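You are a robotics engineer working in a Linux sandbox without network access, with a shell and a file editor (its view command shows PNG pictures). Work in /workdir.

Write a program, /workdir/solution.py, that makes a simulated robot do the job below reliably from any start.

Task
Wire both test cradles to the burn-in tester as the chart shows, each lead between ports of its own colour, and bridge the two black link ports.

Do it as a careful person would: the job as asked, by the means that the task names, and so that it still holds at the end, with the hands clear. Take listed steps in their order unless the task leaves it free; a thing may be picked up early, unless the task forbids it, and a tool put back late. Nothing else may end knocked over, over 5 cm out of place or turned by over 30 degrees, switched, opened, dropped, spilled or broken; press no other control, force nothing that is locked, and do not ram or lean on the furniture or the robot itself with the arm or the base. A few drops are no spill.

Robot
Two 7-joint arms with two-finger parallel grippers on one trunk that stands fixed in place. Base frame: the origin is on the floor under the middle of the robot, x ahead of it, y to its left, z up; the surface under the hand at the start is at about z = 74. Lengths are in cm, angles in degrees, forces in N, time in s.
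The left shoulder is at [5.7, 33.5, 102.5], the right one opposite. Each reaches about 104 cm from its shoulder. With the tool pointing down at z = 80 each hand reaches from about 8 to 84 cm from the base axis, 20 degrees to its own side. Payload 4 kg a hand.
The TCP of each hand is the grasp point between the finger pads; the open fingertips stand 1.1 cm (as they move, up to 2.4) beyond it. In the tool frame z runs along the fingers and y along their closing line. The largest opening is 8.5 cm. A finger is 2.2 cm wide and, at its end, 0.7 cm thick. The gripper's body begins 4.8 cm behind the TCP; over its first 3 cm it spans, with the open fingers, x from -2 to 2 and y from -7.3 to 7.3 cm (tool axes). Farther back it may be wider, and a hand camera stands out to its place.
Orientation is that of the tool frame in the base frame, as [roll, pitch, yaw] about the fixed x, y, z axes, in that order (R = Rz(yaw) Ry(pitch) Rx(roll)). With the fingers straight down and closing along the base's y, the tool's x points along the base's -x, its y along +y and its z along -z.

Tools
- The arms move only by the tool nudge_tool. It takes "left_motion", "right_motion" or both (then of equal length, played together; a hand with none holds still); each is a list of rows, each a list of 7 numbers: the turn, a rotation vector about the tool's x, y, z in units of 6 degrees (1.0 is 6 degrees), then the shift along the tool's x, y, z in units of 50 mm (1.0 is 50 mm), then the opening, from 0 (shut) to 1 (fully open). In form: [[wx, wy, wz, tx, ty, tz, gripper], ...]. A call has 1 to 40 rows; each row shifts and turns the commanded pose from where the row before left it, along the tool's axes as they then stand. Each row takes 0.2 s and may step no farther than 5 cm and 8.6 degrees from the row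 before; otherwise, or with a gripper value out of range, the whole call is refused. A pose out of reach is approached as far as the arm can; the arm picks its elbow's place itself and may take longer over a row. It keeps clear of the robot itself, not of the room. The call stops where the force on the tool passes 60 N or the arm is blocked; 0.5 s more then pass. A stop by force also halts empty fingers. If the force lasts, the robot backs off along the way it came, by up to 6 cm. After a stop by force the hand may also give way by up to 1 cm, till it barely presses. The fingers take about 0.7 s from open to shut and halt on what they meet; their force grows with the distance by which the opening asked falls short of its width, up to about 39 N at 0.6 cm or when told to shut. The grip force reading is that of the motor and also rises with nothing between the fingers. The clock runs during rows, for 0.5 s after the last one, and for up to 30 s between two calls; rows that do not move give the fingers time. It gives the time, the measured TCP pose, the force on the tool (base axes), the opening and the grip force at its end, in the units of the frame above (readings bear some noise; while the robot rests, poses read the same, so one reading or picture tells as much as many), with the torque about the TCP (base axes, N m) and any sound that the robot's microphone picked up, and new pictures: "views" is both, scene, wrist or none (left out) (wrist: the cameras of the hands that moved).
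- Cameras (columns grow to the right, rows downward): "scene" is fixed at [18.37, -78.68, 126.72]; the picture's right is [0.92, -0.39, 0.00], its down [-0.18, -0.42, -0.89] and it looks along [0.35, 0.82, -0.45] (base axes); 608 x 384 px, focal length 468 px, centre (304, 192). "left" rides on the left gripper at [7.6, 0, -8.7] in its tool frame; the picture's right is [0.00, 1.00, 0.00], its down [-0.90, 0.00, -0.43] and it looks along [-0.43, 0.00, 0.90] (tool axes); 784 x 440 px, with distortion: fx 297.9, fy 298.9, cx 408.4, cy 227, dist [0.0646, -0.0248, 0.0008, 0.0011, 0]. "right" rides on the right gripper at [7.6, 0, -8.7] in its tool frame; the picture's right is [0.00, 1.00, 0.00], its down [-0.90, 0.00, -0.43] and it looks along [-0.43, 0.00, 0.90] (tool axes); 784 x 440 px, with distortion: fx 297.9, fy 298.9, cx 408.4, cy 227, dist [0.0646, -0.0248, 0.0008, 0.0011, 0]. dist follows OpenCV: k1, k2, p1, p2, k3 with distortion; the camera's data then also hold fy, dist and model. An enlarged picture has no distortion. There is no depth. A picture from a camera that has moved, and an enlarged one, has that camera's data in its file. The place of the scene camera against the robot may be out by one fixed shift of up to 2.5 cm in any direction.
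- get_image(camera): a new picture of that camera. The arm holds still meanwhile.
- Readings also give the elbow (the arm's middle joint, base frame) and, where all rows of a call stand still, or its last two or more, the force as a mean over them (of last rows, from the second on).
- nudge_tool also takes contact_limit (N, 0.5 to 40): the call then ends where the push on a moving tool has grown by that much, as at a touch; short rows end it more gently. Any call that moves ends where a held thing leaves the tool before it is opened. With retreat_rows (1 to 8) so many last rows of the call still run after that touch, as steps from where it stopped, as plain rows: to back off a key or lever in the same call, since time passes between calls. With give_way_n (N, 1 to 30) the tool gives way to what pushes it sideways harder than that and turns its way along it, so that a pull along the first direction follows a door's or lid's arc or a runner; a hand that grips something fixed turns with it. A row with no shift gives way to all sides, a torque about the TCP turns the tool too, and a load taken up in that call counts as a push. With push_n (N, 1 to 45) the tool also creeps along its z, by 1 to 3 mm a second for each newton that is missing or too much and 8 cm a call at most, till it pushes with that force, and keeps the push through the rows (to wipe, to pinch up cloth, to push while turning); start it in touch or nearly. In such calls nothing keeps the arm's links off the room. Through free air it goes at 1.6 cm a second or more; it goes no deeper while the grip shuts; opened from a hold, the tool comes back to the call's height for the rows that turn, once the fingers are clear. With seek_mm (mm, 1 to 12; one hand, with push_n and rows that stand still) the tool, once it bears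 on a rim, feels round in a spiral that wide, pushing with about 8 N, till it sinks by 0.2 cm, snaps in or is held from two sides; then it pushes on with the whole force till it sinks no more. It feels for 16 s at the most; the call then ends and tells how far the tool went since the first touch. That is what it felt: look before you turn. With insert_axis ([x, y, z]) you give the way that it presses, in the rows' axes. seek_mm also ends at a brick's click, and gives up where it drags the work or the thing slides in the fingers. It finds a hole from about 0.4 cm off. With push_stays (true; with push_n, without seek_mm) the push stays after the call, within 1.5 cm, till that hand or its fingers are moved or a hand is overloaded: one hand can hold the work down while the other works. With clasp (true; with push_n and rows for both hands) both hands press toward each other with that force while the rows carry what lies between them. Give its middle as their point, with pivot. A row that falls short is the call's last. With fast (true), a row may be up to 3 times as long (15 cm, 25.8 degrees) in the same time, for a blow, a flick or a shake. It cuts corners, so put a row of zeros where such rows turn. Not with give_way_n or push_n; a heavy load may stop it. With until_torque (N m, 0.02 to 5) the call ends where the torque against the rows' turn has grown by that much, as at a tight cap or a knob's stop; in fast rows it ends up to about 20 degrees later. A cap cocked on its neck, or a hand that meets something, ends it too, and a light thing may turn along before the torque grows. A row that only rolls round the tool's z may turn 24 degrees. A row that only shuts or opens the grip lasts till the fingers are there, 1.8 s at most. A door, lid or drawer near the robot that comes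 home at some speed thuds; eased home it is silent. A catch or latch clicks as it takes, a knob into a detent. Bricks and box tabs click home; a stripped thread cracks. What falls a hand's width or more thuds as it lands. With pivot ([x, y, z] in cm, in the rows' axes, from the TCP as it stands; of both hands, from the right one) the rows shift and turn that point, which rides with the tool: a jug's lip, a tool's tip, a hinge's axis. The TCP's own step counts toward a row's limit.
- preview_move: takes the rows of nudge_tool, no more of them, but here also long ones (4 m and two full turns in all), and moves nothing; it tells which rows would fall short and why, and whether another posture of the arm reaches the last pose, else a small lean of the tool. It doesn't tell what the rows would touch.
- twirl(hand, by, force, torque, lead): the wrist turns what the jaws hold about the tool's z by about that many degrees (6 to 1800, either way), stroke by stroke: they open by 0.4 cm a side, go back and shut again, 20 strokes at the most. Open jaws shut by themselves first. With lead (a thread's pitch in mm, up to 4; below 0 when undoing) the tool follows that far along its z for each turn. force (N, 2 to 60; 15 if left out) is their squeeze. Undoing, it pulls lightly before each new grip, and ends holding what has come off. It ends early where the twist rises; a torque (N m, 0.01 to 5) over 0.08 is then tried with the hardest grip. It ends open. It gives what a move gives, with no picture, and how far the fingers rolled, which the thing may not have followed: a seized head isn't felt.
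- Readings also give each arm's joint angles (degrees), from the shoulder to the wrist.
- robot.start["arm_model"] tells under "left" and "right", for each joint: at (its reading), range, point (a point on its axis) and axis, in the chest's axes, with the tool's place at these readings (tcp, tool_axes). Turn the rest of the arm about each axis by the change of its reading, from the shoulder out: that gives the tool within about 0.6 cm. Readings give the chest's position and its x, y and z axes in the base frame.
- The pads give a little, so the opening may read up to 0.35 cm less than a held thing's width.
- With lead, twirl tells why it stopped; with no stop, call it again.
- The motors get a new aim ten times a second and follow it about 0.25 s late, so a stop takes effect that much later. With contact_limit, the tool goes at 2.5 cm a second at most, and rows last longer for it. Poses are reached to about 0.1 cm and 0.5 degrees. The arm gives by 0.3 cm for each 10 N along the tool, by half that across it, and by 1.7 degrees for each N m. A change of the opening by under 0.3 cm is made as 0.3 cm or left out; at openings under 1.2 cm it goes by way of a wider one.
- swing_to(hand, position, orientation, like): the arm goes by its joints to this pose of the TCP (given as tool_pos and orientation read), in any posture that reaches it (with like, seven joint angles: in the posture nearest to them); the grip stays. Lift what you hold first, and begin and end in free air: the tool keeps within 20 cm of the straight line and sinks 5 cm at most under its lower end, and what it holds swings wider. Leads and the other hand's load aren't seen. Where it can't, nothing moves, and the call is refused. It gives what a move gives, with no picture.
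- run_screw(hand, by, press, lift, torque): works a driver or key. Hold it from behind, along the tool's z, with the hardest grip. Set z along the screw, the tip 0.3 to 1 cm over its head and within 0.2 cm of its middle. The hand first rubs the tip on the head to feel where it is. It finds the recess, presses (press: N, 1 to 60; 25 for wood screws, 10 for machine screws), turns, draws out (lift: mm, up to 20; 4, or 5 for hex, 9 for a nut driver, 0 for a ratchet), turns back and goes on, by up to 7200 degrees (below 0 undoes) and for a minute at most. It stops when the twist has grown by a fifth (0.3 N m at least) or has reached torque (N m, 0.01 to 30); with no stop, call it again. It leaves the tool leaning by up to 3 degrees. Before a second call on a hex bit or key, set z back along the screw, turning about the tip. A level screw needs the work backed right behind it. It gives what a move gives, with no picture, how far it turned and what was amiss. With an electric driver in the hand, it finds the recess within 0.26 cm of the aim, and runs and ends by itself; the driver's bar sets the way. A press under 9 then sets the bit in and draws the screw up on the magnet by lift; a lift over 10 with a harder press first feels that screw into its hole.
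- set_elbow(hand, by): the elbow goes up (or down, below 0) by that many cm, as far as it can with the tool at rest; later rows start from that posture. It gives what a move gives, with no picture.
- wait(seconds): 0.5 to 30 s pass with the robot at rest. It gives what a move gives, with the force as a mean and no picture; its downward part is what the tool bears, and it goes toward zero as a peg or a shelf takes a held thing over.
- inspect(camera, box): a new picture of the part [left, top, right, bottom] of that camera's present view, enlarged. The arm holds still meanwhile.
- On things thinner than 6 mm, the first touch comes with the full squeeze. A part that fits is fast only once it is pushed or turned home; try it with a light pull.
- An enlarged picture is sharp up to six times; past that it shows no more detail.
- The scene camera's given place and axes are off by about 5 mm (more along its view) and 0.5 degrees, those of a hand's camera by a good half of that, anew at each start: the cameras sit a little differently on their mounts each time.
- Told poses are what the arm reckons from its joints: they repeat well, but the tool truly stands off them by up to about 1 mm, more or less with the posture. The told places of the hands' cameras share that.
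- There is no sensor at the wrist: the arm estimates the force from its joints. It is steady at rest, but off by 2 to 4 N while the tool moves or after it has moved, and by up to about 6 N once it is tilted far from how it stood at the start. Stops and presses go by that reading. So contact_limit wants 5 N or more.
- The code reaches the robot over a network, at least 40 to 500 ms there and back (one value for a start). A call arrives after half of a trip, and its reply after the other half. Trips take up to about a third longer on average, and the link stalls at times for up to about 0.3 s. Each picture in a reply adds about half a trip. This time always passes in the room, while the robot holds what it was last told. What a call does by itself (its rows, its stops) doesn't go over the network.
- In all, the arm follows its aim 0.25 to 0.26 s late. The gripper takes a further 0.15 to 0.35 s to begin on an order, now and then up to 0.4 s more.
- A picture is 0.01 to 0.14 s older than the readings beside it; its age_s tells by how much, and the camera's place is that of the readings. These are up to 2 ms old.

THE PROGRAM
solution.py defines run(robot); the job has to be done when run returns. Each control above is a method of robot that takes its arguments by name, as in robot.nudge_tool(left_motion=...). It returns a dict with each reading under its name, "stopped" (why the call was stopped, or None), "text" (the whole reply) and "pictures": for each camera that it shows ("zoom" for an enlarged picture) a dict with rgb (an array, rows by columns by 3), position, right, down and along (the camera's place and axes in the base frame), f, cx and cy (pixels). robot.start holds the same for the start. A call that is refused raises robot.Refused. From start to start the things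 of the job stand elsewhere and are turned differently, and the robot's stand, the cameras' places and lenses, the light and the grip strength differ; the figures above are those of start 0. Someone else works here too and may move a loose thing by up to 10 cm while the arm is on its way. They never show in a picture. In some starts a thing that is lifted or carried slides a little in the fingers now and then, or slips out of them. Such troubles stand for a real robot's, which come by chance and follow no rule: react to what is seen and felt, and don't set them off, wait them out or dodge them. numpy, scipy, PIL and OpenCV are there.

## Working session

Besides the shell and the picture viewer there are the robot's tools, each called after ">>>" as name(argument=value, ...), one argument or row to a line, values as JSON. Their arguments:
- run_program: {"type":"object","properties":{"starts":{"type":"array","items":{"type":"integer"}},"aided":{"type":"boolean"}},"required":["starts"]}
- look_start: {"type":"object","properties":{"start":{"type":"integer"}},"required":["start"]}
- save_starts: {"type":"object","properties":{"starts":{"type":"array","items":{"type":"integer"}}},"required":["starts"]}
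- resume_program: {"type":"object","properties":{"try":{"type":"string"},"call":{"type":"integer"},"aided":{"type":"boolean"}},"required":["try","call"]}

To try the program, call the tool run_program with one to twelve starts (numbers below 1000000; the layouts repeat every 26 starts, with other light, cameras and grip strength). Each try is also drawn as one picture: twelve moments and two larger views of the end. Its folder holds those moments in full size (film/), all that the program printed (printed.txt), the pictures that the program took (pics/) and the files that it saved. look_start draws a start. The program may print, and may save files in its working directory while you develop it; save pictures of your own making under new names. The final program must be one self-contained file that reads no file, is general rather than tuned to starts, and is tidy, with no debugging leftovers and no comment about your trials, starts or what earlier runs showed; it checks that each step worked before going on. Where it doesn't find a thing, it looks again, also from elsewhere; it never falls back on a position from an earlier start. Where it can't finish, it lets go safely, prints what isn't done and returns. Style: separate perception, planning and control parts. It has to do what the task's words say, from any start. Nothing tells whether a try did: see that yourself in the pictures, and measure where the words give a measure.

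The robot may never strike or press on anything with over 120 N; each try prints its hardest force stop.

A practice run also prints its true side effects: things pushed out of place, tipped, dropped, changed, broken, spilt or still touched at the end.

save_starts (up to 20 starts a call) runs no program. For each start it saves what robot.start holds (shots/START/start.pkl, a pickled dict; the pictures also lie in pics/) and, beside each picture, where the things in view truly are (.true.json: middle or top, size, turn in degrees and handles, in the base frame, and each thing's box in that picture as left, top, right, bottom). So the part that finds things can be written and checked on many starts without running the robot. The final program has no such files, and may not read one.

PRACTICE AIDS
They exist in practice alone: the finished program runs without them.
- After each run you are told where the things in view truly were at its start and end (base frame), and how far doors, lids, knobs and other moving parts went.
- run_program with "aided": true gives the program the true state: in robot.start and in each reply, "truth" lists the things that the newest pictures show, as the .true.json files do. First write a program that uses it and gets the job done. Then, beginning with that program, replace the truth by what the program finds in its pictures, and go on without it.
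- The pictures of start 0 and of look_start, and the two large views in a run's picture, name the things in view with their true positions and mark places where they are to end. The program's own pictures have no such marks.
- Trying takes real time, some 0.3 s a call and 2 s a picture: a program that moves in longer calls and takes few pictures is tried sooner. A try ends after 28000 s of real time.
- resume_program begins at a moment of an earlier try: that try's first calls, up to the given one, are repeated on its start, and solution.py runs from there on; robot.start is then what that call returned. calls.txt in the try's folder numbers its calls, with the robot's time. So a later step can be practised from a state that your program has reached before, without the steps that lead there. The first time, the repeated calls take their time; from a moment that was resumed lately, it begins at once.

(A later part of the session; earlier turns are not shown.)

```bash
cd /workdir && cat src/d_plan.py
```

```text
# ======================================================================
# Planning
# ======================================================================

GRIP_TILT = 10.0
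GRIP_STATION = -0.5
SNUG_OPENING = 1.9
CARRY_HEIGHT = 7.0
# What is added to the cost of a step for its purpose: the lower, the sooner it comes.
MAKE_ROOM, FINISH_LEAD, RESEAT, TIDY, SLIDE = -15.0, -14.0, -6.0, -4.0, 2.0
# Nearer to the panels than this, a loose plug can get shut in under the seated ones.
SAFE_DEPTH = 8.5
# The shape of a cord that hangs between two ports: distance from the panel, and share of the way to the middle.
HANGING_CORD = np.array([(3, 0.0), (6, 0.03), (10, 0.17), (14, 0.45), (17, 0.77), (18.2, 1.0)])


@dataclass
class Grasp:
    """Where the fingers shut, and how they get there.

    Where cords hang over the plug, the shut fingers come down beside them, at
    the offset given as entry, and push them aside before they open. The plug
    is drawn back to that offset before it is lifted. Fingers that press on the
    plug's cord can only tow it, in about the direction given.
    """
    tool: Pose
    opening: float
    cost: float
    entry: np.ndarray = None
    tow: np.ndarray = None


@dataclass
class Step:
    """Take a plug to a port, or slide it to a place where it is easier to take.

    With a port, the place is where the plug is laid down if it will not go in.
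    """
    plug: Plug
    grasp: Grasp
    cost: float
    port: int
    place: Pose


@dataclass
class Opening:
    """A way to begin a lead: the plug, its port and its own cost.

    Harm is what it costs each other lead that is still loose, hindrance what
    each other lead costs it by being wired already.
    """
    plug: Plug
    port: int
    cost: float
    harm: dict
    hindrance: dict


def calibration_poses(rig, hand):
    """Tool poses that show the hand's ports from many sides."""
    s = SIDE[hand]
    stances = [(-10, 0, 14, 0, 35, 0), (-9, -9, 13, 35, 25, 0), (-9, 4, 13, -20, 25, 0), (-7, 0, 14, 0, 20, 20),
               (-7, 0, 14, 0, 20, -20), (-5, 6, 9, 0, 8, 0), (-5, -6, 9, 0, 8, 0), (-8, -16, 11, 0, 20, 0)]
    return [rig.frame @ Pose([x, s * (18 + y), z], fingers_down(s * yaw, tilt, s * roll))
            for x, y, z, yaw, tilt, roll in stances]


def survey_poses(rig, hand, shift=(0, 0)):
    """Tool poses whose pictures together cover the leads on the hand's side."""
    s = SIDE[hand]
    stances = [(-21, -6), (-6, 2), (-7, 19), (-5, 36), (-21, 28), (-23, 11)]
    if hand == "right":
        stances = [(x, 1.15 * y) for x, y in stances]
    return [rig.frame @ Pose([x + shift[0], s * y + shift[1], 20], fingers_down(0, -5)) for x, y in stances]


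def survey_bounds(rig, hand):
    """Two corners of the space in which the hand looks for leads."""
    near, far = (-16, 44) if hand == "left" else (-54, 14)
    return rig.frame.p + [-40, near, 0.1], rig.frame.p + [8, far, 8.0]


def own_ports(hand):
    """The pairs of ports that the hand can reach."""
    return CHART[:4] + CHART[8:] if hand == "left" else CHART[4:]


def laid_flat(pose, table):
    """A plug's pose without its roll, and set down on the table if it is nearly there."""
    heading = np.degrees(np.arctan2(pose.R[1, 0], pose.R[0, 0]))
    pitch = -np.degrees(np.arcsin(pose.R[2, 0]))
    if abs(pitch) < 4 and pose.p[2] < table + BODY_HALF_WIDTH + 0.3:
        return Pose([*pose.p[:2], table + BODY_HALF_WIDTH], turn("z", heading))
    return Pose(pose.p, turn("z", heading) @ turn("y", pitch))


def lowest_tip(tool, opening):
    """The height of the fingertips' lowest corner."""
    return tool.to_world([0, 0, fingertip_reach(opening)])[2] - PAD_HALF_LENGTH * abs(tool.R[2, 0])


def tool_through(point, axes, lowest, opening):
    """The tool pose with these axes whose z runs through the point and whose fingertips end at this height."""
    tool = Pose(point, axes)
    return tool.shifted(axes[:, 2] * (lowest - lowest_tip(tool, opening)) / axes[2, 2])


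def plain_grip(pose, opening):
    """The tool pose in which the fingers hold a plug best."""
    return tool_through(pose.to_world([GRIP_STATION, 0, 0]), pose.R @ fingers_down(0, GRIP_TILT),
                        pose.p[2] - BODY_HALF_WIDTH + 0.2, opening)


def deep_grip(pose):
    """The tool pose in which the fingers hold a plug that sticks in a port, even if it droops."""
    return plain_grip(pose, SNUG_OPENING).shifted(-0.5 * UP)


def raised(tool, lowest):
    """The tool drawn back along its z until the fingertips are at this height."""
    return tool_through(tool.p, tool.R, lowest, 2 * BODY_HALF_WIDTH)


class Surroundings:
    """What lies near one plug: hard things, to be missed, and cords, which give way."""

    SHAPE = np.vstack([grid_points([-1.3, -0.55, 0.1], [1.31, 0.56, 0.11], 0.2),
                       grid_points([-2.4, 0, 0], [2.9, 0.1, 0.1], 0.2)])

    def __init__(self, scene, rig, clutter, plug):
        def near(parts, radius):
            points = np.vstack(parts + [np.zeros((0, 3))])
            return points[np.linalg.norm(points[:, :2] - plug.pose.p[:2], axis=1) < radius]

        boxes = rig.frame.to_world(np.vstack([grid_points(low, high + 0.01, (high - low)[2] / 12)
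                                              for low, high in rig.boxes()]))
        seated = [other.pose.to_world(np.vstack([self.SHAPE, PLUG_BODY])) for other in scene.seated.values()]
        self.rig, self.table = rig, rig.table
        self.fixed = near([boxes[~rig.in_boxes(boxes, -0.3)], clutter] + seated, 18)
        self.plugs = near([other.pose.to_world(self.SHAPE) for other in scene.loose if other is not plug], 18)
        self.cords = near([scene.cords], 20)
        self.sprung = near([other.pose.p for other in scene.loose if other is not plug and other.anchor is not None], 18)

    def blocked(self, tool, opening):
        return in_gripper(self.plugs, tool, opening, 0.15).any() or in_gripper(self.fixed, tool, opening, 0.25).any()

    def cramped(self, tool, opening):
        return in_gripper(self.plugs, tool, opening, 0.35).any() or in_gripper(self.fixed, tool, opening, 0.6).any()

    def bumps(self, pose):
        """Whether a plug in this pose would run into another one or into something fixed."""
        for points, margin in ((self.plugs, -0.15), (self.fixed, 0.3)):
            x, y, z = pose.to_local(points).T
            if ((abs(x - 0.2) < 2.7) & (abs(y) < np.where(abs(x) < 1.5, 0.65, 0.3) + margin) & (z < 1.5)).any():
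                return True
        return False

    def cord_length(self, tool, ahead, half_width, heights):
        """How much cord lies in a rectangle round the tool's z, between two heights over the table."""
        x, y, _ = tool.to_local(self.cords).T
        z = self.cords[:, 2] - self.table
        inside = (-x > ahead[0]) & (-x < ahead[1]) & (abs(y) < half_width) & (z > heights[0]) & (z <= heights[1])
        return max(0.0, inside.sum() / 15 - 0.15)

    def lifting_cost(self, tool, top):
        """How likely a plug that is lifted here takes a cord along."""
        top -= self.table
        return (3.0 * min(self.cord_length(tool, (0.0, 3.9), 0.8, (top - 0.45, 99)), 2)
                + 0.8 * min(self.cord_length(tool, (-2.4, 0.0), 0.7, (top - 0.2, 99)), 2))

    def overhang(self, tool, half_width, top):
        """The cost of the cords that hang where the fingers stand; near their ports they give way least."""
        stiffness = 1 + np.clip((SAFE_DEPTH + 1 - self.rig.depth(tool.p)) / 3, 0, 2)
        return stiffness * self.cord_length(tool, (-1.3, 1.3), half_width, (top - self.table - 0.3, 99))

    def ways_in(self, tool, pose, opening, lifts):
        """A few different offsets by which the fingers come and go (None: straight down and up), with their costs."""
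        top = pose.p[2] + BODY_HALF_WIDTH
        in_the_way = self.overhang(tool, opening / 2 + 0.7, top)
        straight = 2.0 * in_the_way + lifts * self.lifting_cost(tool, top)
        level, options = sweeping_pose(tool, top), []
        for radius, angle in itertools.product((1.2, 2.0, 3.0, 4.2, 5.5) if straight > 0.8 else (2.0,), range(0, 360, 30)):
            offset = turn("z", tool.yaw + angle) @ [radius, 0, 0]
            if any(self.blocked(level.shifted(k * offset), 0.0) for k in (1.0, 0.5, 0.0)):
                continue
            cost = 0.6 + 0.2 * radius + 0.12 * in_the_way + 2.0 * self.overhang(level.shifted(offset), 1.2, top)
            cost += 0.15 * max(radius - 1.2, 0) * self.overhang(level.shifted(offset / 2), 0.8, top)
            if lifts:
                cost += self.lifting_cost(tool.shifted(offset), top) + 0.3 * max(np.cos(np.radians(angle)), 0)
                cost += 1.0 * (self.bumps(pose.shifted(offset)) or self.blocked(tool.shifted(offset), 1.3))
                cost += 9.0 * in_gripper(self.fixed, tool.shifted(offset), 1.3, 0.2).any()
            options.append((cost, offset))
        return [(straight, None)] + cheapest_apart(options, lambda offset: offset)


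def crowds(other, pose):
    """Whether a plug in the other pose leaves no room for the fingers round one in this pose."""
    return in_gripper(other.to_world(Surroundings.SHAPE), plain_grip(pose, 2.1), 2.1, 0.15).any()


def cheapest_apart(options, position, allowed=lambda thing: True):
    """The three cheapest of some (cost, thing) options whose positions lie well apart."""
    chosen = []
    for cost, thing in sorted(options, key=lambda option: option[0]):
        if all(np.linalg.norm(position(thing) - position(other)) > 1.9 for _, other in chosen) and allowed(thing):
            chosen.append((cost, thing))
            if len(chosen) == 3:
                break
    return chosen


def sweeping_pose(tool, top):
    """The upright tool just over a plug whose top is at this height."""
    return tool_through(raised(tool, top).to_world([0, 0, fingertip_reach(0.0)]), fingers_down(tool.yaw), top + 0.15, 0.0)


def grips(pose, around):
    """The ways in which the fingers fit round a plug's body, best first."""
    underside = max(pose.p[2] - BODY_HALF_WIDTH, around.table)
    found = []
    for (opening, side, skew, penalty), station in itertools.product(
            [(2.6, 0, 0, 0), (2.1, 0, 0, 0.2), (2.1, 0.2, 0, 0.4), (2.1, -0.2, 0, 0.4), (1.8, 0.05, 0, 0.7),
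             (1.8, -0.05, 0, 0.7), (3.0, 0, 14, 1.2), (3.0, 0, -14, 1.2), (3.6, 0, 28, 1.8), (3.6, 0, -28, 1.8)],
            (GRIP_STATION, GRIP_STATION - 0.4)):
        point, axes = pose.to_world([station, side, 0]), pose.R @ fingers_down(skew, GRIP_TILT)
        tool = tool_through(point, axes, underside + 0.2, opening)
        if around.blocked(tool, opening):
            continue
        cost = penalty + 0.6 * (station != GRIP_STATION) + 0.8 * around.cramped(tool, opening)
        if underside < around.table + 0.25 and around.cord_length(tool, (-1.2, 1.2), opening / 2 + 0.7, (0, 0.65)) > 0:
            tool, cost = tool_through(point, axes, around.table + 0.4, opening), cost + 0.5
        cost += 1.0 * around.cord_length(tool, (-1.2, 1.2), opening / 2 + 0.5, (underside - around.table + 0.65, 1.1))
        found.append(Grasp(tool, opening, cost))
    return sorted(found, key=lambda grasp: grasp.cost)


def body_grasps(pose, around):
    """Ways to take a plug so that it can be plugged in."""
    found = grips(pose, around)
    ways = around.ways_in(found[0].tool, pose, found[0].opening, lifts=True) if found else []
    return [Grasp(grasp.tool, grasp.opening, grasp.cost + extra, entry) for grasp in found for extra, entry in ways]


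def presses(plug, pose, around):
    """Ways to set the shut fingers on top of a plug or of its cord, in order to slide it."""
    top = pose.p[2] + BODY_HALF_WIDTH
    spots = [(pose.to_world([station, side, BODY_HALF_WIDTH]), None, -0.4 * station + 0.2 * (side != 0))
             for station in (0, -0.9, -1.6) for side in (0, 0.35, -0.35)]
    for k in (3, 6, 10, 14, 18) if plug.cord is not None else ():
        way = np.append(unit(plug.cord[k + 1] - plug.cord[k - 1]), 0)
        spots.append((np.append(plug.cord[k], around.table + 2 * CORD_RADIUS), way, 1.0 + 0.03 * k))
    found = {}
    for (spot, tow, penalty), skew in itertools.product(spots, (0, 45, -45, 90, -90, 135, -135, 180)):
        tool = tool_through(spot, fingers_down(pose.yaw + skew), spot[2], 0.0)
        if abs(tool.yaw) < 130 and not around.blocked(tool, 0.0):
            cost = penalty + abs(tool.yaw) / 200 + min(0.2 * in_gripper(around.plugs, tool.shifted(-0.8 * UP), 0.0, 0.1).sum(), 3)
            if tow is not None:
                cost += max(around.cord_length(tool, (-1.2, 1.2), 0.9, (0, 1.0)) - 2.8, 0)
            found.setdefault(None if tow is None else tuple(spot), []).append(Grasp(tool, 0.0, cost, tow=tow))
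    result = []
    for group in found.values():
        group = sorted(group, key=lambda grasp: grasp.cost)[:6]
        for extra, entry in around.ways_in(group[0].tool, pose, 0.6, lifts=False):
            result += [Grasp(grasp.tool, 0.0, grasp.cost + extra, entry, grasp.tow) for grasp in group]
    return result


def slid_tool(grasp, pose, place):
    """Where the tool ends when it slides a plug from one pose to another."""
    spin = turn("z", place.yaw - pose.yaw) if grasp.tow is None else np.eye(3)
    return Pose(grasp.tool.p + (place.p - pose.p) * [1, 1, 0], spin @ grasp.tool.R)


def can_slide(grasp, pose, place, around):
    """Whether the fingers would get the plug to this place without running into anything."""
    offset = (place.p - pose.p) * [1, 1, 0]
    if grasp.tow is not None and (np.linalg.norm(offset) < 3 or unit(offset) @ grasp.tow < 0.75):
        return False
    tools = (grasp.tool.shifted(0.3 * offset), grasp.tool.shifted(0.6 * offset), slid_tool(grasp, pose, place))
    return not any(around.blocked(tool, 0.0) for tool in tools)


def swing(point, port, rig):
    """The heading to which its cord turns a plug at this point once the lead's other plug is in the port."""
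    x, y, _ = rig.port_pose(port).to_local(point)
    return np.degrees(np.arctan2(0.8 * y + 4 * np.tanh(y), 22 + x))


def awkwardness(heading, hand):
    """The cost of a plug's heading; the wrist turns far outward but only a little way inward."""
    outward = SIDE[hand] * wrap(heading)
    return np.clip((-outward - 45) / 10, 0, 3) + np.clip((outward - 110) / 10, 0, 3)


def better_places(plug, pose, around, rig, hand):
    """Poses to which a plug could be slid so that it is easier to take, with their costs."""
    top = around.table + 2 * BODY_HALF_WIDTH
    anchor, heading = plug.anchor, wrap(pose.yaw - rig.yaw)
    options = []
    for radius, angle in itertools.product((1.5, 2.5, 4.0, 6.0, 8.5), range(0, 360, 30)):
        offset = turn("z", pose.yaw + angle) @ [radius, 0, 0]
        if anchor is not None:
            turn_by = swing(pose.p + offset, anchor, rig) - swing(pose.p, anchor, rig)
        else:
            turn_by = -np.clip(heading, -60, 60) * (awkwardness(heading, hand) > 0)
        place = Pose([*(pose.p + offset)[:2], around.table + BODY_HALF_WIDTH], turn("z", pose.yaw + turn_by))
        x, y, _ = rig.frame.to_local(place.p)
        if not -27 < x < -4.5 or y > max(34, rig.frame.to_local(pose.p)[1]):
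            continue
        found = grips(place, around)
        tool = found[0].tool if found else plain_grip(place, 2.1)
        cost = (found[0].cost if found else 4.0) + 0.2 * radius + awkwardness(heading + turn_by, hand)
        cost += min(2.0 * around.overhang(tool, 2.0, top) + around.lifting_cost(tool, top), 1.0 + 0.3 * around.overhang(tool, 2.0, top))
        cost += (0.7 if anchor is None else 0.25) * max(SAFE_DEPTH + 2.5 + x, 0)
        cost += 0.6 * np.maximum(5 - np.linalg.norm(around.sprung - place.p, axis=1), 0).sum()
        cost += 2.0 * any(around.bumps(pose.shifted(k * offset)) for k in (0.35, 0.7, 1.0))
        cost += 0.15 * abs(offset @ rig.leftward) * around.overhang(tool.shifted(-offset / 2), 0.8, top)
        options.append((cost, place))
    return options


def covering(pair, pose, rig):
    """How much the cord between a pair of ports would hang over a loose plug in this pose."""
    depth = np.linspace(HANGING_CORD[0, 0], HANGING_CORD[-1, 0], 30)
    share = np.interp(depth, *HANGING_CORD.T)[:, None] / 2
    cord = np.vstack([rig.ports[a] + share * (rig.ports[b] - rig.ports[a]) - depth[:, None] * rig.inward
                      for a, b in (pair, pair[::-1])])
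    x, y, _ = laid_flat(pose, rig.table).to_local(cord).T
    gap = np.hypot(np.maximum(abs(x - 0.7) - 2.2, 0), y).min()
    return (1.5 + np.clip((SAFE_DEPTH + 2 - rig.depth(pose.p)) / 2, 0, 2)) * np.exp(-(gap / 1.8) ** 2)


def free_leads(scene, rig, hand):
    """For each empty pair of ports that the hand serves, the two plugs of the loose lead that belongs there."""
    def offset(plug):
        return SIDE[hand] * rig.frame.to_local((plug.pose.p + plug.partner.pose.p) / 2)[1]

    leads = {}
    for pair in own_ports(hand):
        colour = PORT_COLOUR[pair[0]]
        plugs = [plug for plug in scene.loose if plug.colour == colour and plug.partner and plug.anchor is None]
        contested = colour != BLACK and not any(plug.colour == colour for plug in scene.seated.values())
        if plugs and not set(pair) & set(scene.seated):
            plug = max(plugs, key=offset)
            if offset(plug) > -3 or len(plugs) > 2 or not contested:
                leads[pair] = (plug, plug.partner)
    return leads


def shutting_in(ports, pose, rig):
    """How much plugs seated in these ports would keep the hand from a loose plug in this pose."""
    aside = abs((rig.ports[list(ports)] - pose.p) @ rig.leftward)
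    return np.clip((SAFE_DEPTH - rig.depth(pose.p)) / 3, 0, 1) * np.clip((6 - aside) / 3, 0, 1).sum()


def carried_along(first, second, port, rig):
    """Where the cord's spring leaves the second plug of a lead once the first has gone to this port."""
    _, apart, _ = (second.p - first.p) @ rig.frame.R
    travel = abs((rig.ports[port] - first.p) @ rig.leftward)
    advance = 3.3 + 0.2 * rig.depth(second.p) - 0.18 * travel - 0.34 * abs(apart)
    point = second.p + min(advance, rig.depth(second.p) - PIN_TIP) * rig.inward + 2.0 * np.sign(apart) * rig.leftward
    return Pose(point, turn("z", rig.yaw + swing(second.p, port, rig)))


def openings(pair, leads, wired, rig, hand):
    """The ways to begin one of the free leads, given the pairs of ports that are wired already.

    If its left plug goes to the left port, the cord hangs without a loop.
    """
    for (first, second), port in itertools.product((leads[pair], leads[pair][::-1]), pair):
        side = np.sign((second.pose.p - first.pose.p) @ rig.leftward)
        looped = (side > 0) != (port == pair[1])
        swung = carried_along(first.pose, second.pose, port, rig)
        cost = 2.0 * looped + 0.4 * (side != SIDE[hand]) + 0.7 * awkwardness(swung.yaw - rig.yaw, hand)
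        cost += np.clip(1.5 - side * (second.pose.p - rig.ports[port]) @ rig.leftward / 1.5, 0, 3.5)
        trouble = 1 + 0.3 * cost
        hindrance = {other: trouble * (covering(other, swung, rig) + 2.0 * shutting_in(other, swung, rig))
                     for other in [*leads, *wired] if other != pair}
        cost += sum(hindrance[other] for other in wired)
        harm = {other: 1.5 * looped for other in leads if other != pair}
        for other in harm:
            for plug in leads[other]:
                x, y, _ = (plug.pose.p - second.pose.p) @ rig.frame.R
                harm[other] += (-5 < x < 8 and side * y > 0) * np.clip((7 - side * y) / 2, 0, 1.5)
            hindrance[other] += covering(other, first.pose, rig) + 0.5 * covering(other, second.pose, rig)
        yield Opening(first, port, cost, harm, hindrance)


def regrets(ways, effort):
    """For each opening, how much dearer the best order that starts with it is than the best of all."""
    def cost(way, lead, order):
        k = order.index(lead)
        return way.cost + sum(way.hindrance[other] for other in order[:k]) + sum(way.harm[other] for other in order[k + 1:])

    def cheapest(lead, order):
        return min(cost(way, lead, order) + effort[way.plug] for way in ways[lead])

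    totals = {order: sum(cheapest(lead, order) for lead in order) for order in itertools.permutations(ways)}
    for lead in ways:
        order = min((order for order in totals if order[0] == lead), key=totals.get)
        regret = totals[order] - min(totals.values()) - cheapest(lead, order)
        least = min(effort[way.plug] for way in ways[lead])
        yield from ((way, cost(way, lead, order) + regret + 0.3 * least) for way in ways[lead])


class Planner:
    """Lists what one hand could do next in a scene, and remembers what it has tried."""

    def __init__(self, rig, clutter, hand):
        self.rig, self.clutter, self.hand = rig, clutter, hand
        self.tried = []

    def steps(self, scene, home):
        """The possible steps, best first; home are the ports whose plugs are known to be home."""
        rig, own = self.rig, np.ravel(own_ports(self.hand))
        leads = free_leads(scene, rig, self.hand)
        free = [plug for lead in leads.values() for plug in lead]
        begun = [plug for plug in scene.loose if plug.anchor in own and MATE[plug.anchor] not in scene.seated]
        poses = {plug: laid_flat(plug.pose, rig.table) for plug in scene.loose}
        around = {plug: Surroundings(scene, rig, self.clutter, plug) for plug in scene.loose}
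        grasps = {plug: body_grasps(poses[plug], around[plug]) for plug in free + begun}
        effort = {plug: min([grasp.cost for grasp in grasps[plug]] + [4.0]) for plug in free}
        wired = [pair for pair in CHART if set(pair) <= set(scene.seated)]
        ways = {pair: list(openings(pair, leads, wired, rig, self.hand)) for pair in leads}
        goals = [(plug, MATE[plug.anchor], FINISH_LEAD) for plug in begun]
        goals += [(way.plug, way.port, cost) for way, cost in regrets(ways, effort)]

        steps = [self._reseating(plug) for port, plug in scene.seated.items() if port in own and port not in home]
        for plug, port, cost in goals:
            for grasp in grasps[plug]:
                aside = -2.0 * poses[plug].R[:, 0] * [1, 1, 0] if grasp.entry is None else grasp.entry
                steps.append(Step(plug, grasp, cost + grasp.cost, port, poses[plug].shifted(aside)))

        to_slide = {plug: cost + SLIDE for plug, _, cost in sorted(goals, key=lambda goal: goal[2])[1::-1]}
        to_slide.update({plug: TIDY for plug in free if rig.depth(plug.pose.p) < SAFE_DEPTH
                         or around[plug].blocked(plain_grip(poses[plug], 2.1), 2.1)})
        to_slide.update({other: MAKE_ROOM for plug in begun if not grasps[plug] for other in scene.loose
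                         if other is not plug and crowds(other.pose, poses[plug])})
        for plug, cost in to_slide.items():
            steps += self._slides(plug, poses[plug], around[plug], cost)
        return sorted(steps, key=lambda step: step.cost + self._penalty(step))

    def _slides(self, plug, pose, around, cost):
        places, chosen = better_places(plug, pose, around, self.rig, self.hand), {}
        for grasp in presses(plug, pose, around):
            if grasp.tool not in chosen:
                chosen[grasp.tool] = cheapest_apart(places, lambda place: place.p,
                                                    lambda place: can_slide(grasp, pose, place, around))
            yield from (Step(plug, grasp, cost + extra + grasp.cost, None, place) for extra, place in chosen[grasp.tool])

    def _reseating(self, plug):
        place = plug.pose.shifted(-SAFE_DEPTH * self.rig.inward - (PORT_HEIGHT - BODY_HALF_WIDTH) * UP)
        return Step(plug, Grasp(deep_grip(plug.pose), SNUG_OPENING, 0.0), RESEAT, plug.port, place)

    def _penalty(self, step):
        """Steps that resemble earlier ones with the same plug, which cannot have worked, count for less."""
        def way(one):
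            entry = np.zeros(3) if one.grasp.entry is None else one.grasp.entry
            return np.concatenate([entry + one.grasp.tool.p - one.plug.pose.p, one.place.p * (one.port is None)])

        penalty = 0.0
        for old in self.tried:
            moved = np.linalg.norm(old.plug.pose.p - step.plug.pose.p)
            if old.plug.colour == step.plug.colour and (old.port is None) == (step.port is None):
                alike = moved < 1.2 and np.linalg.norm(way(old) - way(step)) < 1.5
                penalty += 2.0 * alike + 1.0 * (moved < 1.2) + 0.6 * (moved < 3 or moved < 7 and step.port is None)
        return penalty
```

```bash
cd /workdir && cat src/b_view.py src/c_leads.py
```

```text
# ======================================================================
# Perception: pictures
# ======================================================================

HIDDEN = 9


@dataclass
class Camera:
    """What has been learnt about one hand camera."""
    mount_error: np.ndarray = field(default_factory=lambda: np.zeros(6))
    table_colour: np.ndarray = None


class View:
    """One picture of a hand camera, with the tool's pose and opening at that time."""

    def __init__(self, picture, camera, tool, opening):
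        axes = np.column_stack([picture["right"], picture["down"], picture["along"]])
        self.told = Pose(picture["position"], Rotation.from_matrix(axes).as_matrix())
        self.pose = self.told.nudged(camera.mount_error)
        self.tool, self.opening = tool, opening
        self.focal = np.array([picture["f"], picture.get("fy", picture["f"])])
        self.centre = np.array([picture["cx"], picture["cy"]])
        self.dist = np.array(picture.get("dist", np.zeros(5)), float)
        rgb = np.asarray(picture["rgb"], np.float32)
        self.size = np.array(rgb.shape[1::-1])
        if camera.table_colour is None:
            camera.table_colour = np.median(rgb[20:150, 200:600].reshape(-1, 3), axis=0)
        self.rgb = rgb / camera.table_colour.astype(np.float32)
        self.fingers = self.silhouette([tool.to_world(s) for s in finger_solids(opening)], grow=5)
        self.hsv = cv2.cvtColor(cv2.GaussianBlur(self.rgb, (0, 0), 0.6), cv2.COLOR_RGB2HSV)
        self.brightness = min(float(np.median(self.hsv[..., 2][~self.fingers & (self.hsv[..., 1] < 0.2)])), 1.1)
        self.labels = self._classify()
        self._strengths = {}

    def _classify(self):
        """Each pixel's lead colour, 0 for none and HIDDEN where a finger is."""
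        hue, saturation, value = cv2.split(self.hsv)
        labels = np.zeros(hue.shape, np.uint8)
        labels[value < 0.52 * self.brightness] = BLACK
        for colour, (low, high) in HUE_RANGE.items():
            labels[((hue - low) % 360 < high - low) & (saturation > 0.3) & (saturation * value > 0.15)] = colour
        labels[self.fingers] = HIDDEN
        return labels

    def strength(self, colour):
        """How much each pixel looks like a lead of this colour, from 0 to 1."""
        if colour not in self._strengths:
            hue, saturation, value = cv2.split(self.hsv)
            if colour == BLACK:
                strength = (0.8 - value / self.brightness) / 0.45 - 2 * np.maximum(saturation - 0.3, 0)
            else:
                off = (wrap(hue - sum(HUE_RANGE[colour]) / 2) / 24) ** 2
                strength = saturation * value * np.exp(-off * off) / (0.35 + 0.2 * self.brightness)
            self._strengths[colour] = np.clip(strength, 0, 1)
        return self._strengths[colour]

    def _distort(self, x, y):
        k1, k2, p1, p2, k3 = self.dist
        r2 = np.minimum(x * x + y * y, 3.0)
        gain = 1 + r2 * (k1 + r2 * (k2 + r2 * k3))
        return (x * gain + 2 * p1 * x * y + p2 * (r2 + 2 * x * x),
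                y * gain + 2 * p2 * x * y + p1 * (r2 + 2 * y * y))

    def project(self, points, pose=None):
        local = (pose or self.pose).to_local(points)
        depth = np.maximum(local[..., 2], 0.5)
        return np.stack(self._distort(local[..., 0] / depth, local[..., 1] / depth), -1) * self.focal + self.centre

    def rays(self, pixels):
        seen = (np.asarray(pixels, float) - self.centre) / self.focal
        ideal = seen.copy()
        for _ in range(8):
            ideal += seen - np.stack(self._distort(ideal[..., 0], ideal[..., 1]), -1)
        return np.concatenate([ideal, np.ones_like(ideal[..., :1])], -1) @ self.pose.R.T

    def on_level(self, pixels, z):
        """Where the pixels' rays meet the level plane at height z."""
        rays = self.rays(pixels)
        return self.pose.p + rays * ((z - self.pose.p[2]) / np.minimum(rays[..., 2:], -1e-3))

    def silhouette(self, solids, grow=0):
        mask = np.zeros(self.size[::-1], np.uint8)
        for solid in solids:
            outline = cv2.convexHull(np.round(self.project(solid) - 0.5).clip(-9e3, 9e3).astype(np.int32))
            cv2.fillConvexPoly(mask, outline, 1)
        return cv2.dilate(mask, np.ones((2 * grow + 1,) * 2, np.uint8)) > 0

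    def labels_at(self, points, labels=None):
        return sample(self.labels if labels is None else labels, self.project(points), cv2.INTER_NEAREST, HIDDEN)


def sample(image, pixels, mode=cv2.INTER_LINEAR, outside=0):
    """The image's values at an array of pixel positions of any shape."""
    shape, flat = pixels.shape[:-1], pixels.reshape(-1, 2).astype(np.float32) - 0.5
    padded = np.zeros((len(flat) // 1024 + 1, 1024, 2), np.float32)
    padded.reshape(-1, 2)[:len(flat)] = flat
    values = cv2.remap(image, padded, None, mode, borderMode=cv2.BORDER_CONSTANT, borderValue=outside)
    return values.reshape((-1,) + image.shape[2:])[:len(flat)].reshape(shape + image.shape[2:])


# ======================================================================
# Perception: ports
# ======================================================================

class Rig:
    """The row of ports and the three boxes that carry them."""

    def __init__(self, ports):
        self.ports = np.array(ports, float)
        along = np.linalg.svd(self.ports[:, :2] - self.ports[:, :2].mean(0))[2][0]
        self.yaw = np.degrees(np.arctan(-along[0] / along[1]))
        self.table = np.median(self.ports[:, 2]) - PORT_HEIGHT
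        self.frame = Pose([*self.ports[:, :2].mean(0), self.table], turn("z", self.yaw))
        self.inward, self.leftward = self.frame.R[:, 0], self.frame.R[:, 1]

    def port_pose(self, port):
        return Pose(self.ports[port], self.frame.R)

    def seat(self, port):
        """The pose of a plug that is home in this port."""
        return self.port_pose(port).shifted(-BODY_HALF_LENGTH * self.inward)

    def depth(self, points):
        """How far points lie in front of the panels."""
        return -self.frame.to_local(points)[..., 0]

    def shortfall(self, port, pose):
        """How far a plug in this pose has still to go into the port."""
        return (self.seat(port).p - pose.p) @ self.inward

    def boxes(self):
        """The low and high corner of each box, in the rig's frame."""
        offsets = self.frame.to_local(self.ports)[:, 1]
        for panel, height in PANEL_HEIGHT.items():
            span = offsets[np.array(PORT_PANEL) == panel]
            yield np.array([0, span.min() - PANEL_BORDER, 0]), np.array([PANEL_DEPTH, span.max() + PANEL_BORDER, height])

    def in_boxes(self, points, margin=0.0):
        local = self.frame.to_local(points)
        return np.any([((local > low - margin) & (local < high + margin)).all(-1) for low, high in self.boxes()], 0)


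def find_rig(view):
    """A rough port map from one picture that shows all four channels, or None."""
    spots = {}
    for colour in CHANNEL:
        _, _, stats, centres = cv2.connectedComponentsWithStats((view.labels == colour).astype(np.uint8))
        plausible = (stats[:, 4] > 25) & (stats[:, 4] < 900)
        spots[colour] = view.on_level(centres[plausible] + 0.5, NOMINAL_TABLE + PORT_HEIGHT)
    channels = []
    for first in spots[RED]:
        row = [first]
        for colour in CHANNEL[1:]:
            gaps = np.linalg.norm(spots[colour] - (row[-1] - [0, PORT_PITCH, 0]), axis=1)
            if len(gaps) and gaps.min() < 0.9:
                row.append(spots[colour][gaps.argmin()])
        if len(row) == len(CHANNEL):
            channels.append(np.array(row))
    channels.sort(key=lambda row: -row[0, 1])
    for rows in itertools.combinations(channels, 4):
        middle = (rows[1][-1] + rows[2][0]) / 2
        half = unit(rows[1][-1] - rows[2][0]) * PORT_PITCH / 2
        rig = Rig(np.vstack([rows[0], rows[1], middle + half, middle - half, rows[2], rows[3]]))
        if abs(rig.frame.to_local(rig.ports)[:, 0]).max() < 1.0:
            return rig
    return None


def locate_port(view, guess, radius, search):
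    """The pixel of an empty port's middle near the guessed pose, or None.

    The panel is rectified and matched with the port's pattern out to the
    given radius; in the weakest colour channel all ports look alike.
    """
    step = radius / 30
    ticks = step * np.arange(-30 - round(search / step), 31 + round(search / step))
    pixels = view.project(guess.to_world(np.stack(np.broadcast_arrays(0.0, ticks[None], ticks[:, None]), -1)))
    patch = sample(view.rgb.min(2), pixels)
    r = step * np.hypot(*np.mgrid[-30:31, -30:31])
    pattern = np.select([r < HOLE_RADIUS, r < RING_RADIUS, r < DISC_RADIUS], [0.25, 0.8, 0.27], 1.0)
    match = cv2.matchTemplate(patch, cv2.GaussianBlur(pattern.astype(np.float32), (0, 0), 0.04 / step),
                              cv2.TM_CCOEFF_NORMED)
    row, col = np.unravel_index(match.argmax(), match.shape)
    if match[row, col] < 0.6 or not (0 < row < len(match) - 1 and 0 < col < len(match) - 1):
        return None
    offset = [ticks[30 + i] + step * (c - a) / (2 * (2 * b - a - c) + 1e-9)
              for i, (a, b, c) in ((col, match[row, col - 1:col + 2]), (row, match[row - 1:row + 2, col]))]
    return view.project(guess.to_world([0.0, *offset]))


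def sight_ports(view, rig, search):
    """The numbers and pixels of the empty ports that this view shows well."""
    corners = 1.6 * np.array([(0, a, b) for a in (-1, 0, 1) for b in (-1, 0, 1)])
    found = {k: locate_port(view, rig.port_pose(k), 1.25, search) for k in range(len(rig.ports))
             if (view.labels_at(rig.port_pose(k).to_world(corners)) != HIDDEN).all()
             and unit(rig.ports[k] - view.pose.p) @ rig.inward > 0.45}
    ports = [k for k in found if found[k] is not None]
    return ports, np.array([found[k] for k in ports]).reshape(-1, 2)


def calibrate(views, rig):
    """Fit the camera's mounting error and the ports to pictures from several sides.

    Returns the error, the port map in this arm's own reckoning and the number
    of sightings of each port that agree with the fit.
    """
    frame, offsets = rig.frame, rig.frame.to_local(rig.ports)[:, 1]
    nominal = np.column_stack([np.zeros(len(offsets)), offsets, np.full(len(offsets), PORT_HEIGHT)])
    spread = np.concatenate([[0.3] * 3 + [0.4] * 3, [1, 1, 0.02, 0.05, 0.01, 1], [0.02, 0.3, 0.02] * len(offsets)])
    expected = np.zeros(len(spread))
    expected[8] = NOMINAL_TABLE - rig.table

    def ports_of(x):
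        return frame.nudged(x[6:12]).to_world(nominal + x[12:].reshape(-1, 3))

    def misses(x):
        ports = ports_of(x)
        return [view.project(ports[seen], view.told.nudged(x[:6])) - pixels
                for view, (seen, pixels) in zip(views, sightings)]

    def residuals(x):
        pitches = np.diff(offsets + x[13::3])[abs(np.diff(offsets) + PORT_PITCH) < 0.5] + PORT_PITCH
        return np.concatenate([soften(miss.ravel() / 0.8) for miss in misses(x)]
                              + [(x - expected) / spread, pitches / 0.02])

    best = expected
    for search in (1.4, 0.6):
        sightings = [sight_ports(view, rig, search) for view in views]
        best = least_squares(residuals, best, x_scale=spread, max_nfev=15).x
        rig = Rig(ports_of(best))
        for view in views:
            view.pose = view.told.nudged(best[:6])
    support = np.zeros(len(offsets), int)
    for (seen, _), miss in zip(sightings, misses(best)):
        support[seen] += np.linalg.norm(miss, axis=1) < 2.5
    return best[:6], rig, support


# ======================================================================
# Perception: plugs and cords
# ======================================================================

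VOXEL = 0.2
# How far a fit may move a plug along and about its own axes.
LYING_SPREAD = np.array([0.6, 0.6, 0.3, 2.0, 8.0, 15.0])
READY_SPREAD = np.array([0.5, 0.5, 0.02, 0.5, 1.0, 10.0])
HELD_SPREAD = np.array([0.3, 0.15, 0.15, 0.5, 3.0, 1.0])


@dataclass(eq=False)
class Plug:
    colour: int
    pose: Pose
    port: int = None
    quality: float = 1.0
    partner: "Plug" = None
    cord: np.ndarray = None

    @property
    def anchor(self):
        """The port in which the lead's other plug sticks, if it does."""
        return None if self.partner is None else self.partner.port


@dataclass
class Scene:
    """What one survey shows: the plugs, loose or seated, and points along all the cords."""
    plugs: list
    cords: np.ndarray

    @property
    def loose(self):
        return [plug for plug in self.plugs if plug.port is None]

    @property
    def seated(self):
        return {plug.port: plug for plug in self.plugs if plug.port is not None}


def grid_points(low, high, step):
    ticks = [np.arange(a, b, step, dtype=np.float32) for a, b in zip(low, high)]
    return np.stack(np.meshgrid(*ticks, indexing="ij"), -1).reshape(-1, 3)


def carve(views, label_maps, points):
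    """Keep the points that no view shows as empty, with each view's label for them."""
    labels = np.zeros((len(points), 0), np.uint8)
    for view, label_map in zip(views, label_maps):
        seen = view.labels_at(points, label_map)
        points, labels = points[seen > 0], np.column_stack([labels, seen])[seen > 0]
    return points, labels


def by_colour(points, labels):
    """Sort carved points by the colour that most of the views give them."""
    needed = np.maximum(2, 0.6 * (labels != HIDDEN).sum(1))
    return {colour: points[(labels == colour).sum(1) >= needed] for colour in COLOUR_NAME}


def cord_cores(voxels):
    """The middle of each upright run of voxels."""
    starts = np.flatnonzero(np.linalg.norm(np.diff(voxels, axis=0, prepend=np.zeros((1, 3))), axis=1) > 1.1 * VOXEL)
    return (voxels[starts] + voxels[np.append(starts[1:], len(voxels))[:len(starts)] - 1]) / 2


def find_clutter(views, rig, low, high):
    """The points filled by things that stand on the table and are neither leads nor boxes."""
    maps = []
    for view in views:
        _, saturation, value = cv2.split(cv2.GaussianBlur(view.hsv, (0, 0), 0.8))
        edges = cv2.morphologyEx(value, cv2.MORPH_GRADIENT, np.ones((3, 3), np.uint8)) > 0.09 * view.brightness
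        odd = (edges | (saturation > 0.25) | (value > 1.3 * view.brightness)).astype(np.uint8)
        odd[cv2.dilate(view.labels, np.ones((7, 7), np.uint8)) > 0] = 0
        for operation, size in ((cv2.MORPH_CLOSE, 17), (cv2.MORPH_TOPHAT, 55), (cv2.MORPH_OPEN, 15)):
            odd = cv2.morphologyEx(odd, operation, cv2.getStructuringElement(cv2.MORPH_ELLIPSE, (size, size)))
        maps.append(np.where(odd > 0, 1, np.where(view.labels > 0, HIDDEN, 0)).astype(np.uint8))
    points, labels = carve(views, maps, grid_points([*low[:2], rig.table + 1.5], high, 2 * VOXEL))
    return points[((labels == 1).sum(1) >= 3) & ~rig.in_boxes(points, 2.0)]


def plug_outline(view, pose):
    """Points of the plug's frame along its outline in this view, and their outward normals."""
    hulls = []
    for solid in (PLUG_BODY, PLUG_SLEEVE):
        pixels = view.project(pose.to_world(solid)).astype(np.float32)
        order = cv2.convexHull(pixels, returnPoints=False).ravel()
        hulls.append((solid[np.append(order, order[0])], pixels[np.append(order, order[0])]))
    points, normals = [], []
    for (corners, pixels), (_, other), count in zip(hulls, hulls[::-1], (56, 24)):
        run = np.append(0, np.cumsum(np.linalg.norm(np.diff(pixels, axis=0), axis=1)))
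        marks = (np.arange(count) + 0.5) * run[-1] / count
        side = np.searchsorted(run, marks) - 1
        share = ((marks - run[side]) / (run[side + 1] - run[side]))[:, None]
        along = pixels[side + 1] - pixels[side]
        spots = corners[side] + share * (corners[side + 1] - corners[side])
        free = np.array([cv2.pointPolygonTest(other, tuple(map(float, q)), False) < 0
                         for q in pixels[side] + share * along])
        free &= (abs(spots[:, 0]) < BODY_HALF_LENGTH - 0.1) | (abs(spots[:, 1]) > CORD_RADIUS + 0.05)
        points.append(spots[free])
        normals.append(unit(along[free, ::-1] * [1, -1]))
    return np.vstack(points), np.vstack(normals)


def match_edges(view, colour, pose, reach):
    """Pair the plug's outline with the edges of its colour that lie within reach.

    Returns the outline points, their normals, the edge pixels, the picture's
    scale in pixels a cm, and how many outline points were in plain view.
    """
    points, normals = plug_outline(view, pose)
    pixels = view.project(pose.to_world(points))
    scale = view.focal[0] / view.pose.to_local(pose.p)[2]
    step = max(0.5, scale / 50)
    offsets = step * np.arange(-round(reach * scale / step) - 3, round(reach * scale / step) + 4)
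    lines = pixels[:, None] + offsets[:, None] * normals[:, None]
    profile = sample(view.strength(colour), lines)
    fall = np.pad(profile[:, :-4] - profile[:, 4:], ((0, 0), (2, 2)))
    peak = (fall * np.exp(-0.5 * (offsets / (reach * scale)) ** 2)).argmax(1)
    weight = np.maximum(fall, 0) ** 2 * (abs(np.arange(len(offsets)) - peak[:, None]) <= 3) + 1e-12
    edges = pixels + normals * ((weight * offsets).sum(1) / weight.sum(1))[:, None]
    inside, outside = (sample(view.labels, pixels + normals * scale * k, cv2.INTER_NEAREST, HIDDEN)
                       for k in (-0.15, 0.15))
    plain = np.isin(inside, (0, colour, BLACK)) & (outside != HIDDEN)
    good = plain & (fall[np.arange(len(fall)), peak] > 0.15)
    return points[good], normals[good], edges[good], scale, plain.sum()


def fit_plug(views, colour, guess, spread, reaches=(0.5, 0.3, 0.2)):
    """Refine a plug's pose on its outline in the views; spread says how far each axis may move.

    Returns the pose and the share of the visible outline that it explains.
    """
    def misses(x):
        pose = guess.nudged(x[:6])
        return np.concatenate([((view.project(pose.to_world(points)) - edges) * normals).sum(1) / scale + x[6]
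                               for view, (points, normals, edges, scale, _) in zip(views, matches)])

    def residuals(x):
        return np.concatenate([0.5 * soften(misses(x) / 0.05), x / np.append(spread, 0.02)])

    best = np.zeros(7)
    for reach in reaches:
        matches = [match_edges(view, colour, guess.nudged(best[:6]), reach) for view in views]
        best = least_squares(residuals, best, x_scale=np.append(spread, 0.02), max_nfev=8).x
    visible = sum(match[-1] for match in matches)
    return guess.nudged(best[:6]), (abs(misses(best)) < 0.1).sum() / max(visible, 20 * len(views))


def best_views(views, point):
    """The nearest views in which a point is not hidden."""
    return sorted(views, key=lambda view: (view.labels_at(point) == HIDDEN, np.linalg.norm(view.pose.p - point)))[:4]


def plug_template():
    """Probe points round a lying plug, weighted up where it is and down where it is not."""
    groups = [(np.arange(-1.2, 1.3, 0.4), (-0.5, 0, 0.5), 1.0), ((-1.8, -2.2, -2.6), (0,), 0.3),
              ((1.9, 2.3), (-0.5, 0, 0.5), -0.4), ((-2.0, -2.4), (-0.8, 0.8), -0.2), ((-1, 0, 1), (-1.1, 1.1), -0.25)]
    probes = np.array([(x, y, 0, weight / len(xs) / len(ys)) for xs, ys, weight in groups for x in xs for y in ys])
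    return probes[:, :3], probes[:, 3]


def find_loose_plugs(views, colour, voxels, table, doubt):
    """The plugs of one colour that lie on the table or on other leads; with more doubt, weaker signs will do."""
    voxels = voxels[(voxels[:, 2] > table + 0.6) & (voxels[:, 2] < table + 2.2 + 0.6 * doubt)]
    if len(voxels) < 50:
        return []
    origin = voxels.min(0) - [4, 4, 0]
    cells = np.round((voxels - origin) / VOXEL).astype(int)
    filled = np.zeros(cells.max(0) + [21, 21, 1], np.uint8)
    filled[tuple(cells.T)] = 1
    thick = np.argwhere(ndimage.uniform_filter(filled.astype(np.float32), (5, 5, 1)) > 0.8)
    thick = thick[thick[:, 2] % 2 == 0]
    probes, weights = plug_template()
    yaws = np.arange(-180, 180, 10)
    scores = np.zeros((len(thick), len(yaws)))
    for k, yaw in enumerate(yaws):
        spots = thick[:, None] + np.round(probes @ turn("z", yaw).T / VOXEL).astype(int)
        scores[:, k] = filled[spots[..., 0], spots[..., 1], spots[..., 2]] @ weights
    centres, merit = origin + VOXEL * thick, scores.max(1, initial=0) - 0.015 * thick[:, 2]
    plugs = []
    while len(merit) and merit.max() > 0.75 - 0.06 * doubt:
        best = merit.argmax()
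        guess = Pose(centres[best], turn("z", yaws[scores[best].argmax()]))
        pose, quality = fit_plug(best_views(views, guess.p), colour, guess, LYING_SPREAD)
        needed = 0.55 - 0.04 * doubt - 0.3 * max(merit[best] - 1, 0)
        found = quality > needed and all(np.linalg.norm(pose.p - plug.pose.p) > 1.0 for plug in plugs)
        if found:
            plugs.append(Plug(colour, pose, quality=quality))
            merit[(abs(pose.to_local(centres)[:, :2]) < [2.2, 0.9]).all(1)] = 0
        merit[(abs(guess.to_local(centres)[:, :2]) < [1.0, 0.6]).all(1)] = 0
    return plugs


def outline_contrast(view, colour, pose, shifts):
    """For each shift along the plug's axes, how well the outline of its rear half lies on edges of its colour."""
    points, normals = plug_outline(view, pose)
    rear = points[:, 0] < 0
    weights = np.where(abs(points[rear, 0] + BODY_HALF_LENGTH) < 0.07, 3.0, 1.0)
    pixels = view.project(pose.to_world(points[rear] + shifts[:, None]))
    outward = normals[rear] * view.focal[0] / view.pose.to_local(pose.p)[2]
    steps = sum(sample(view.strength(colour), pixels - gap * outward) - sample(view.strength(colour), pixels + gap * outward)
                for gap in (0.05, 0.12, 0.25))
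    return (steps * (sample(view.labels, pixels, cv2.INTER_NEAREST, HIDDEN) != HIDDEN)) @ weights


def fit_seated_plug(views, rig, port):
    """The plug that sticks in this port, be it home or not; each view may be a little off to the side."""
    seat, colour = rig.seat(port), PORT_COLOUR[port]
    asides = np.outer(np.arange(-0.7, 0.71, 0.05), [0, 1, 0])
    outs = np.outer(np.arange(-0.3, 1.7, 0.02), [-1, 0, 0])
    contrast = 0
    for view in views:
        aside = asides[outline_contrast(view, colour, seat, asides).argmax()]
        contrast += outline_contrast(view, colour, seat, outs + aside)
    return Plug(colour, Pose(seat.to_world(outs[contrast.argmax()]), seat.R), port)


def find_seated_plugs(views, colour, voxels, rig):
    ports = [port for port, own in enumerate(PORT_COLOUR) if own == colour
             and (abs(rig.seat(port).to_local(voxels) + [0.7, 0, 0]) < [0.6, 0.5, 0.5]).all(1).sum() > 50]
    return [fit_seated_plug(best_views(views, rig.seat(port).p), rig, port) for port in ports]


def fit_held_plug(view, colour, held):
    """A plug's pose in the tool's frame, also after it has slid between the pads, and the quality of that fit.

    A plug that was taken by its edges is fitted so; its pose is given without that roll.
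    """
    edgewise = view.opening > EDGEWISE_WIDTH
    roll = np.array([0, 0, 0, 45.0 * edgewise, 0, 0])
    spread = np.maximum(HELD_SPREAD, edgewise * np.array([0, 0, 0, 3, 3, 3]))
    pose, quality = fit_plug([view], colour, (view.tool @ held).nudged(roll), spread)
    if quality < 0.55:
        for ahead, down, pitch in itertools.product((-0.6, 0.0, 0.6), (0.0, 0.5), (-16.0, 0.0, 16.0)):
            guess = (view.tool @ held).nudged([ahead, 0, -down, 0, pitch, 0]).nudged(roll)
            other, share = fit_plug([view], colour, guess, spread * [1, 1, 2, 1, 3, 1])
            if share > max(quality, 0.3) + 0.08:
                pose, quality = other, share - 0.08
    pose = view.tool.inverse() @ pose
    left = unit(np.cross(pose.R[:, 0], [0, 0, 1]))
    return Pose(pose.p, np.column_stack([pose.R[:, 0], left, np.cross(pose.R[:, 0], left)])), quality


def cord_on_pin(view, colour, held):
    """Whether another lead's cord hangs over the front of the plug in the hand."""
    line = [(x, 0, BODY_HALF_WIDTH) for x in np.arange(0.6, BODY_HALF_LENGTH - 0.1, 0.05)]
    line += [(x, 0, PIN_RADIUS) for x in np.arange(BODY_HALF_LENGTH + 0.5, PIN_TIP - 0.2, 0.05)]
    labels = view.labels_at((view.tool @ held).to_world(line))
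    return np.isin(labels, [other for other in CHANNEL if other != colour]).sum() >= 4


def trace_cord(plug, others, tree):
    """Follow a plug's cord, seen from above, by a beam search.

    Returns the cost of arriving at each of the other plugs, and the first stretch of the cord.
    """
    step, bends = 0.5, np.radians([-36, -18, -7, 0, 7, 18, 36])
    ends = [(other.pose.to_world([SLEEVE_END, 0, 0])[:2], unit(other.pose.R[:2, 0])) for other in others]
    tips = plug.pose.to_world([SLEEVE_END, 0, 0])[None, :2]
    headings, costs = np.array([np.arctan2(-plug.pose.R[1, 0], -plug.pose.R[0, 0])]), np.zeros(1)
    arrival, beginnings = np.full(len(others), np.inf), tips[:, None]
    for count in range(1, round(1.1 * CORD_LENGTH / step)):
        parent, bend = np.repeat(np.arange(len(costs)), len(bends)), np.tile(bends, len(costs))
        headings = headings[parent] + bend
        ways = np.column_stack([np.cos(headings), np.sin(headings)])
        tips = tips[parent] + step * ways
        off_cord = np.clip(tree.query(tips, distance_upper_bound=0.7)[0] - 0.15, 0, 0.5)
        costs = costs[parent] + 2 * off_cord + 2 * bend ** 2
        order = costs.argsort()
        states = np.column_stack([tips / 0.3, headings / 0.25]).round()[order] @ [1e8, 1e4, 1]
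        keep = order[np.sort(np.unique(states, return_index=True)[1])[:500]]
        tips, headings, costs, ways = tips[keep], headings[keep], costs[keep], ways[keep]
        if count * step <= 14:
            beginnings = np.concatenate([beginnings[parent[keep]], tips[:, None]], axis=1)
        if count * step > 0.6 * CORD_LENGTH:
            for k, (end, way) in enumerate(ends):
                total = costs + 3 * np.linalg.norm(tips - end, axis=1) + 4 * (1 - ways @ way)
                arrival[k] = min(arrival[k], total.min())
    return arrival, beginnings[0]


def pair_plugs(plugs, voxels, rig):
    """Find out which plugs of one colour share a cord, leaving out the leads that are in at both ends.

    Where a cord cannot be followed, the plugs that are left over on one side belong together.
    """
    used = {plug.port for plug in plugs}
    plugs = [plug for plug in plugs if plug.port is None or MATE[plug.port] not in used]
    if len(plugs) < 2:
        return
    tree = cKDTree(voxels[(np.diff(voxels[:, :2], axis=0, prepend=0) != 0).any(1), :2])
    costs = np.zeros((len(plugs),) * 2)
    for k, plug in enumerate(plugs):
        costs[k], plug.cord = trace_cord(plug, plugs, tree)
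    costs = np.minimum(costs, costs.T)
    offsets = [rig.frame.to_local(plug.pose.p)[1] for plug in plugs]
    for a, b in sorted(itertools.combinations(range(len(plugs)), 2), key=lambda pair: costs[pair]):
        neighbours = plugs[a].colour == BLACK or offsets[a] * offsets[b] > 0 and abs(offsets[a] - offsets[b]) < 30
        if (costs[a, b] < 20 or neighbours) and plugs[a].partner is None and plugs[b].partner is None:
            plugs[a].partner, plugs[b].partner = plugs[b], plugs[a]


def read_scene(views, rig, low, high, doubt):
    """Find the plugs and cords between two corners of the bench."""
    maps = [np.where(view.labels > 0, view.labels, cv2.dilate(view.labels, np.ones((3, 3), np.uint8))) for view in views]
    points, labels = carve(views, maps, grid_points(low, high, VOXEL))
    clear = ~rig.in_boxes(points, 0.5)
    points, labels = points[clear], labels[clear]
    plugs = []
    for colour, voxels in by_colour(points, labels).items():
        seated = find_seated_plugs(views, colour, voxels, rig)
        loose = [plug for plug in find_loose_plugs(views, colour, voxels, rig.table, doubt)
                 if all(np.linalg.norm(plug.pose.p - other.pose.p) > 2.0 for other in seated)]
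        room = max(PORT_COLOUR.count(colour) - len(seated), 0)
        found = seated + sorted(loose, key=lambda plug: -plug.quality)[:room]
        pair_plugs(found, voxels, rig)
        plugs += found
    solids = [plug.pose.to_world(solid) for plug in plugs for solid in (PLUG_BODY, PLUG_SLEEVE)]
    for k, view in enumerate(views):
        labels[view.labels_at(points, view.silhouette(solids, grow=3).astype(np.uint8)) > 0, k] = HIDDEN
    return Scene(plugs, np.vstack([cord_cores(voxels) for voxels in by_colour(points, labels).values()]))
```

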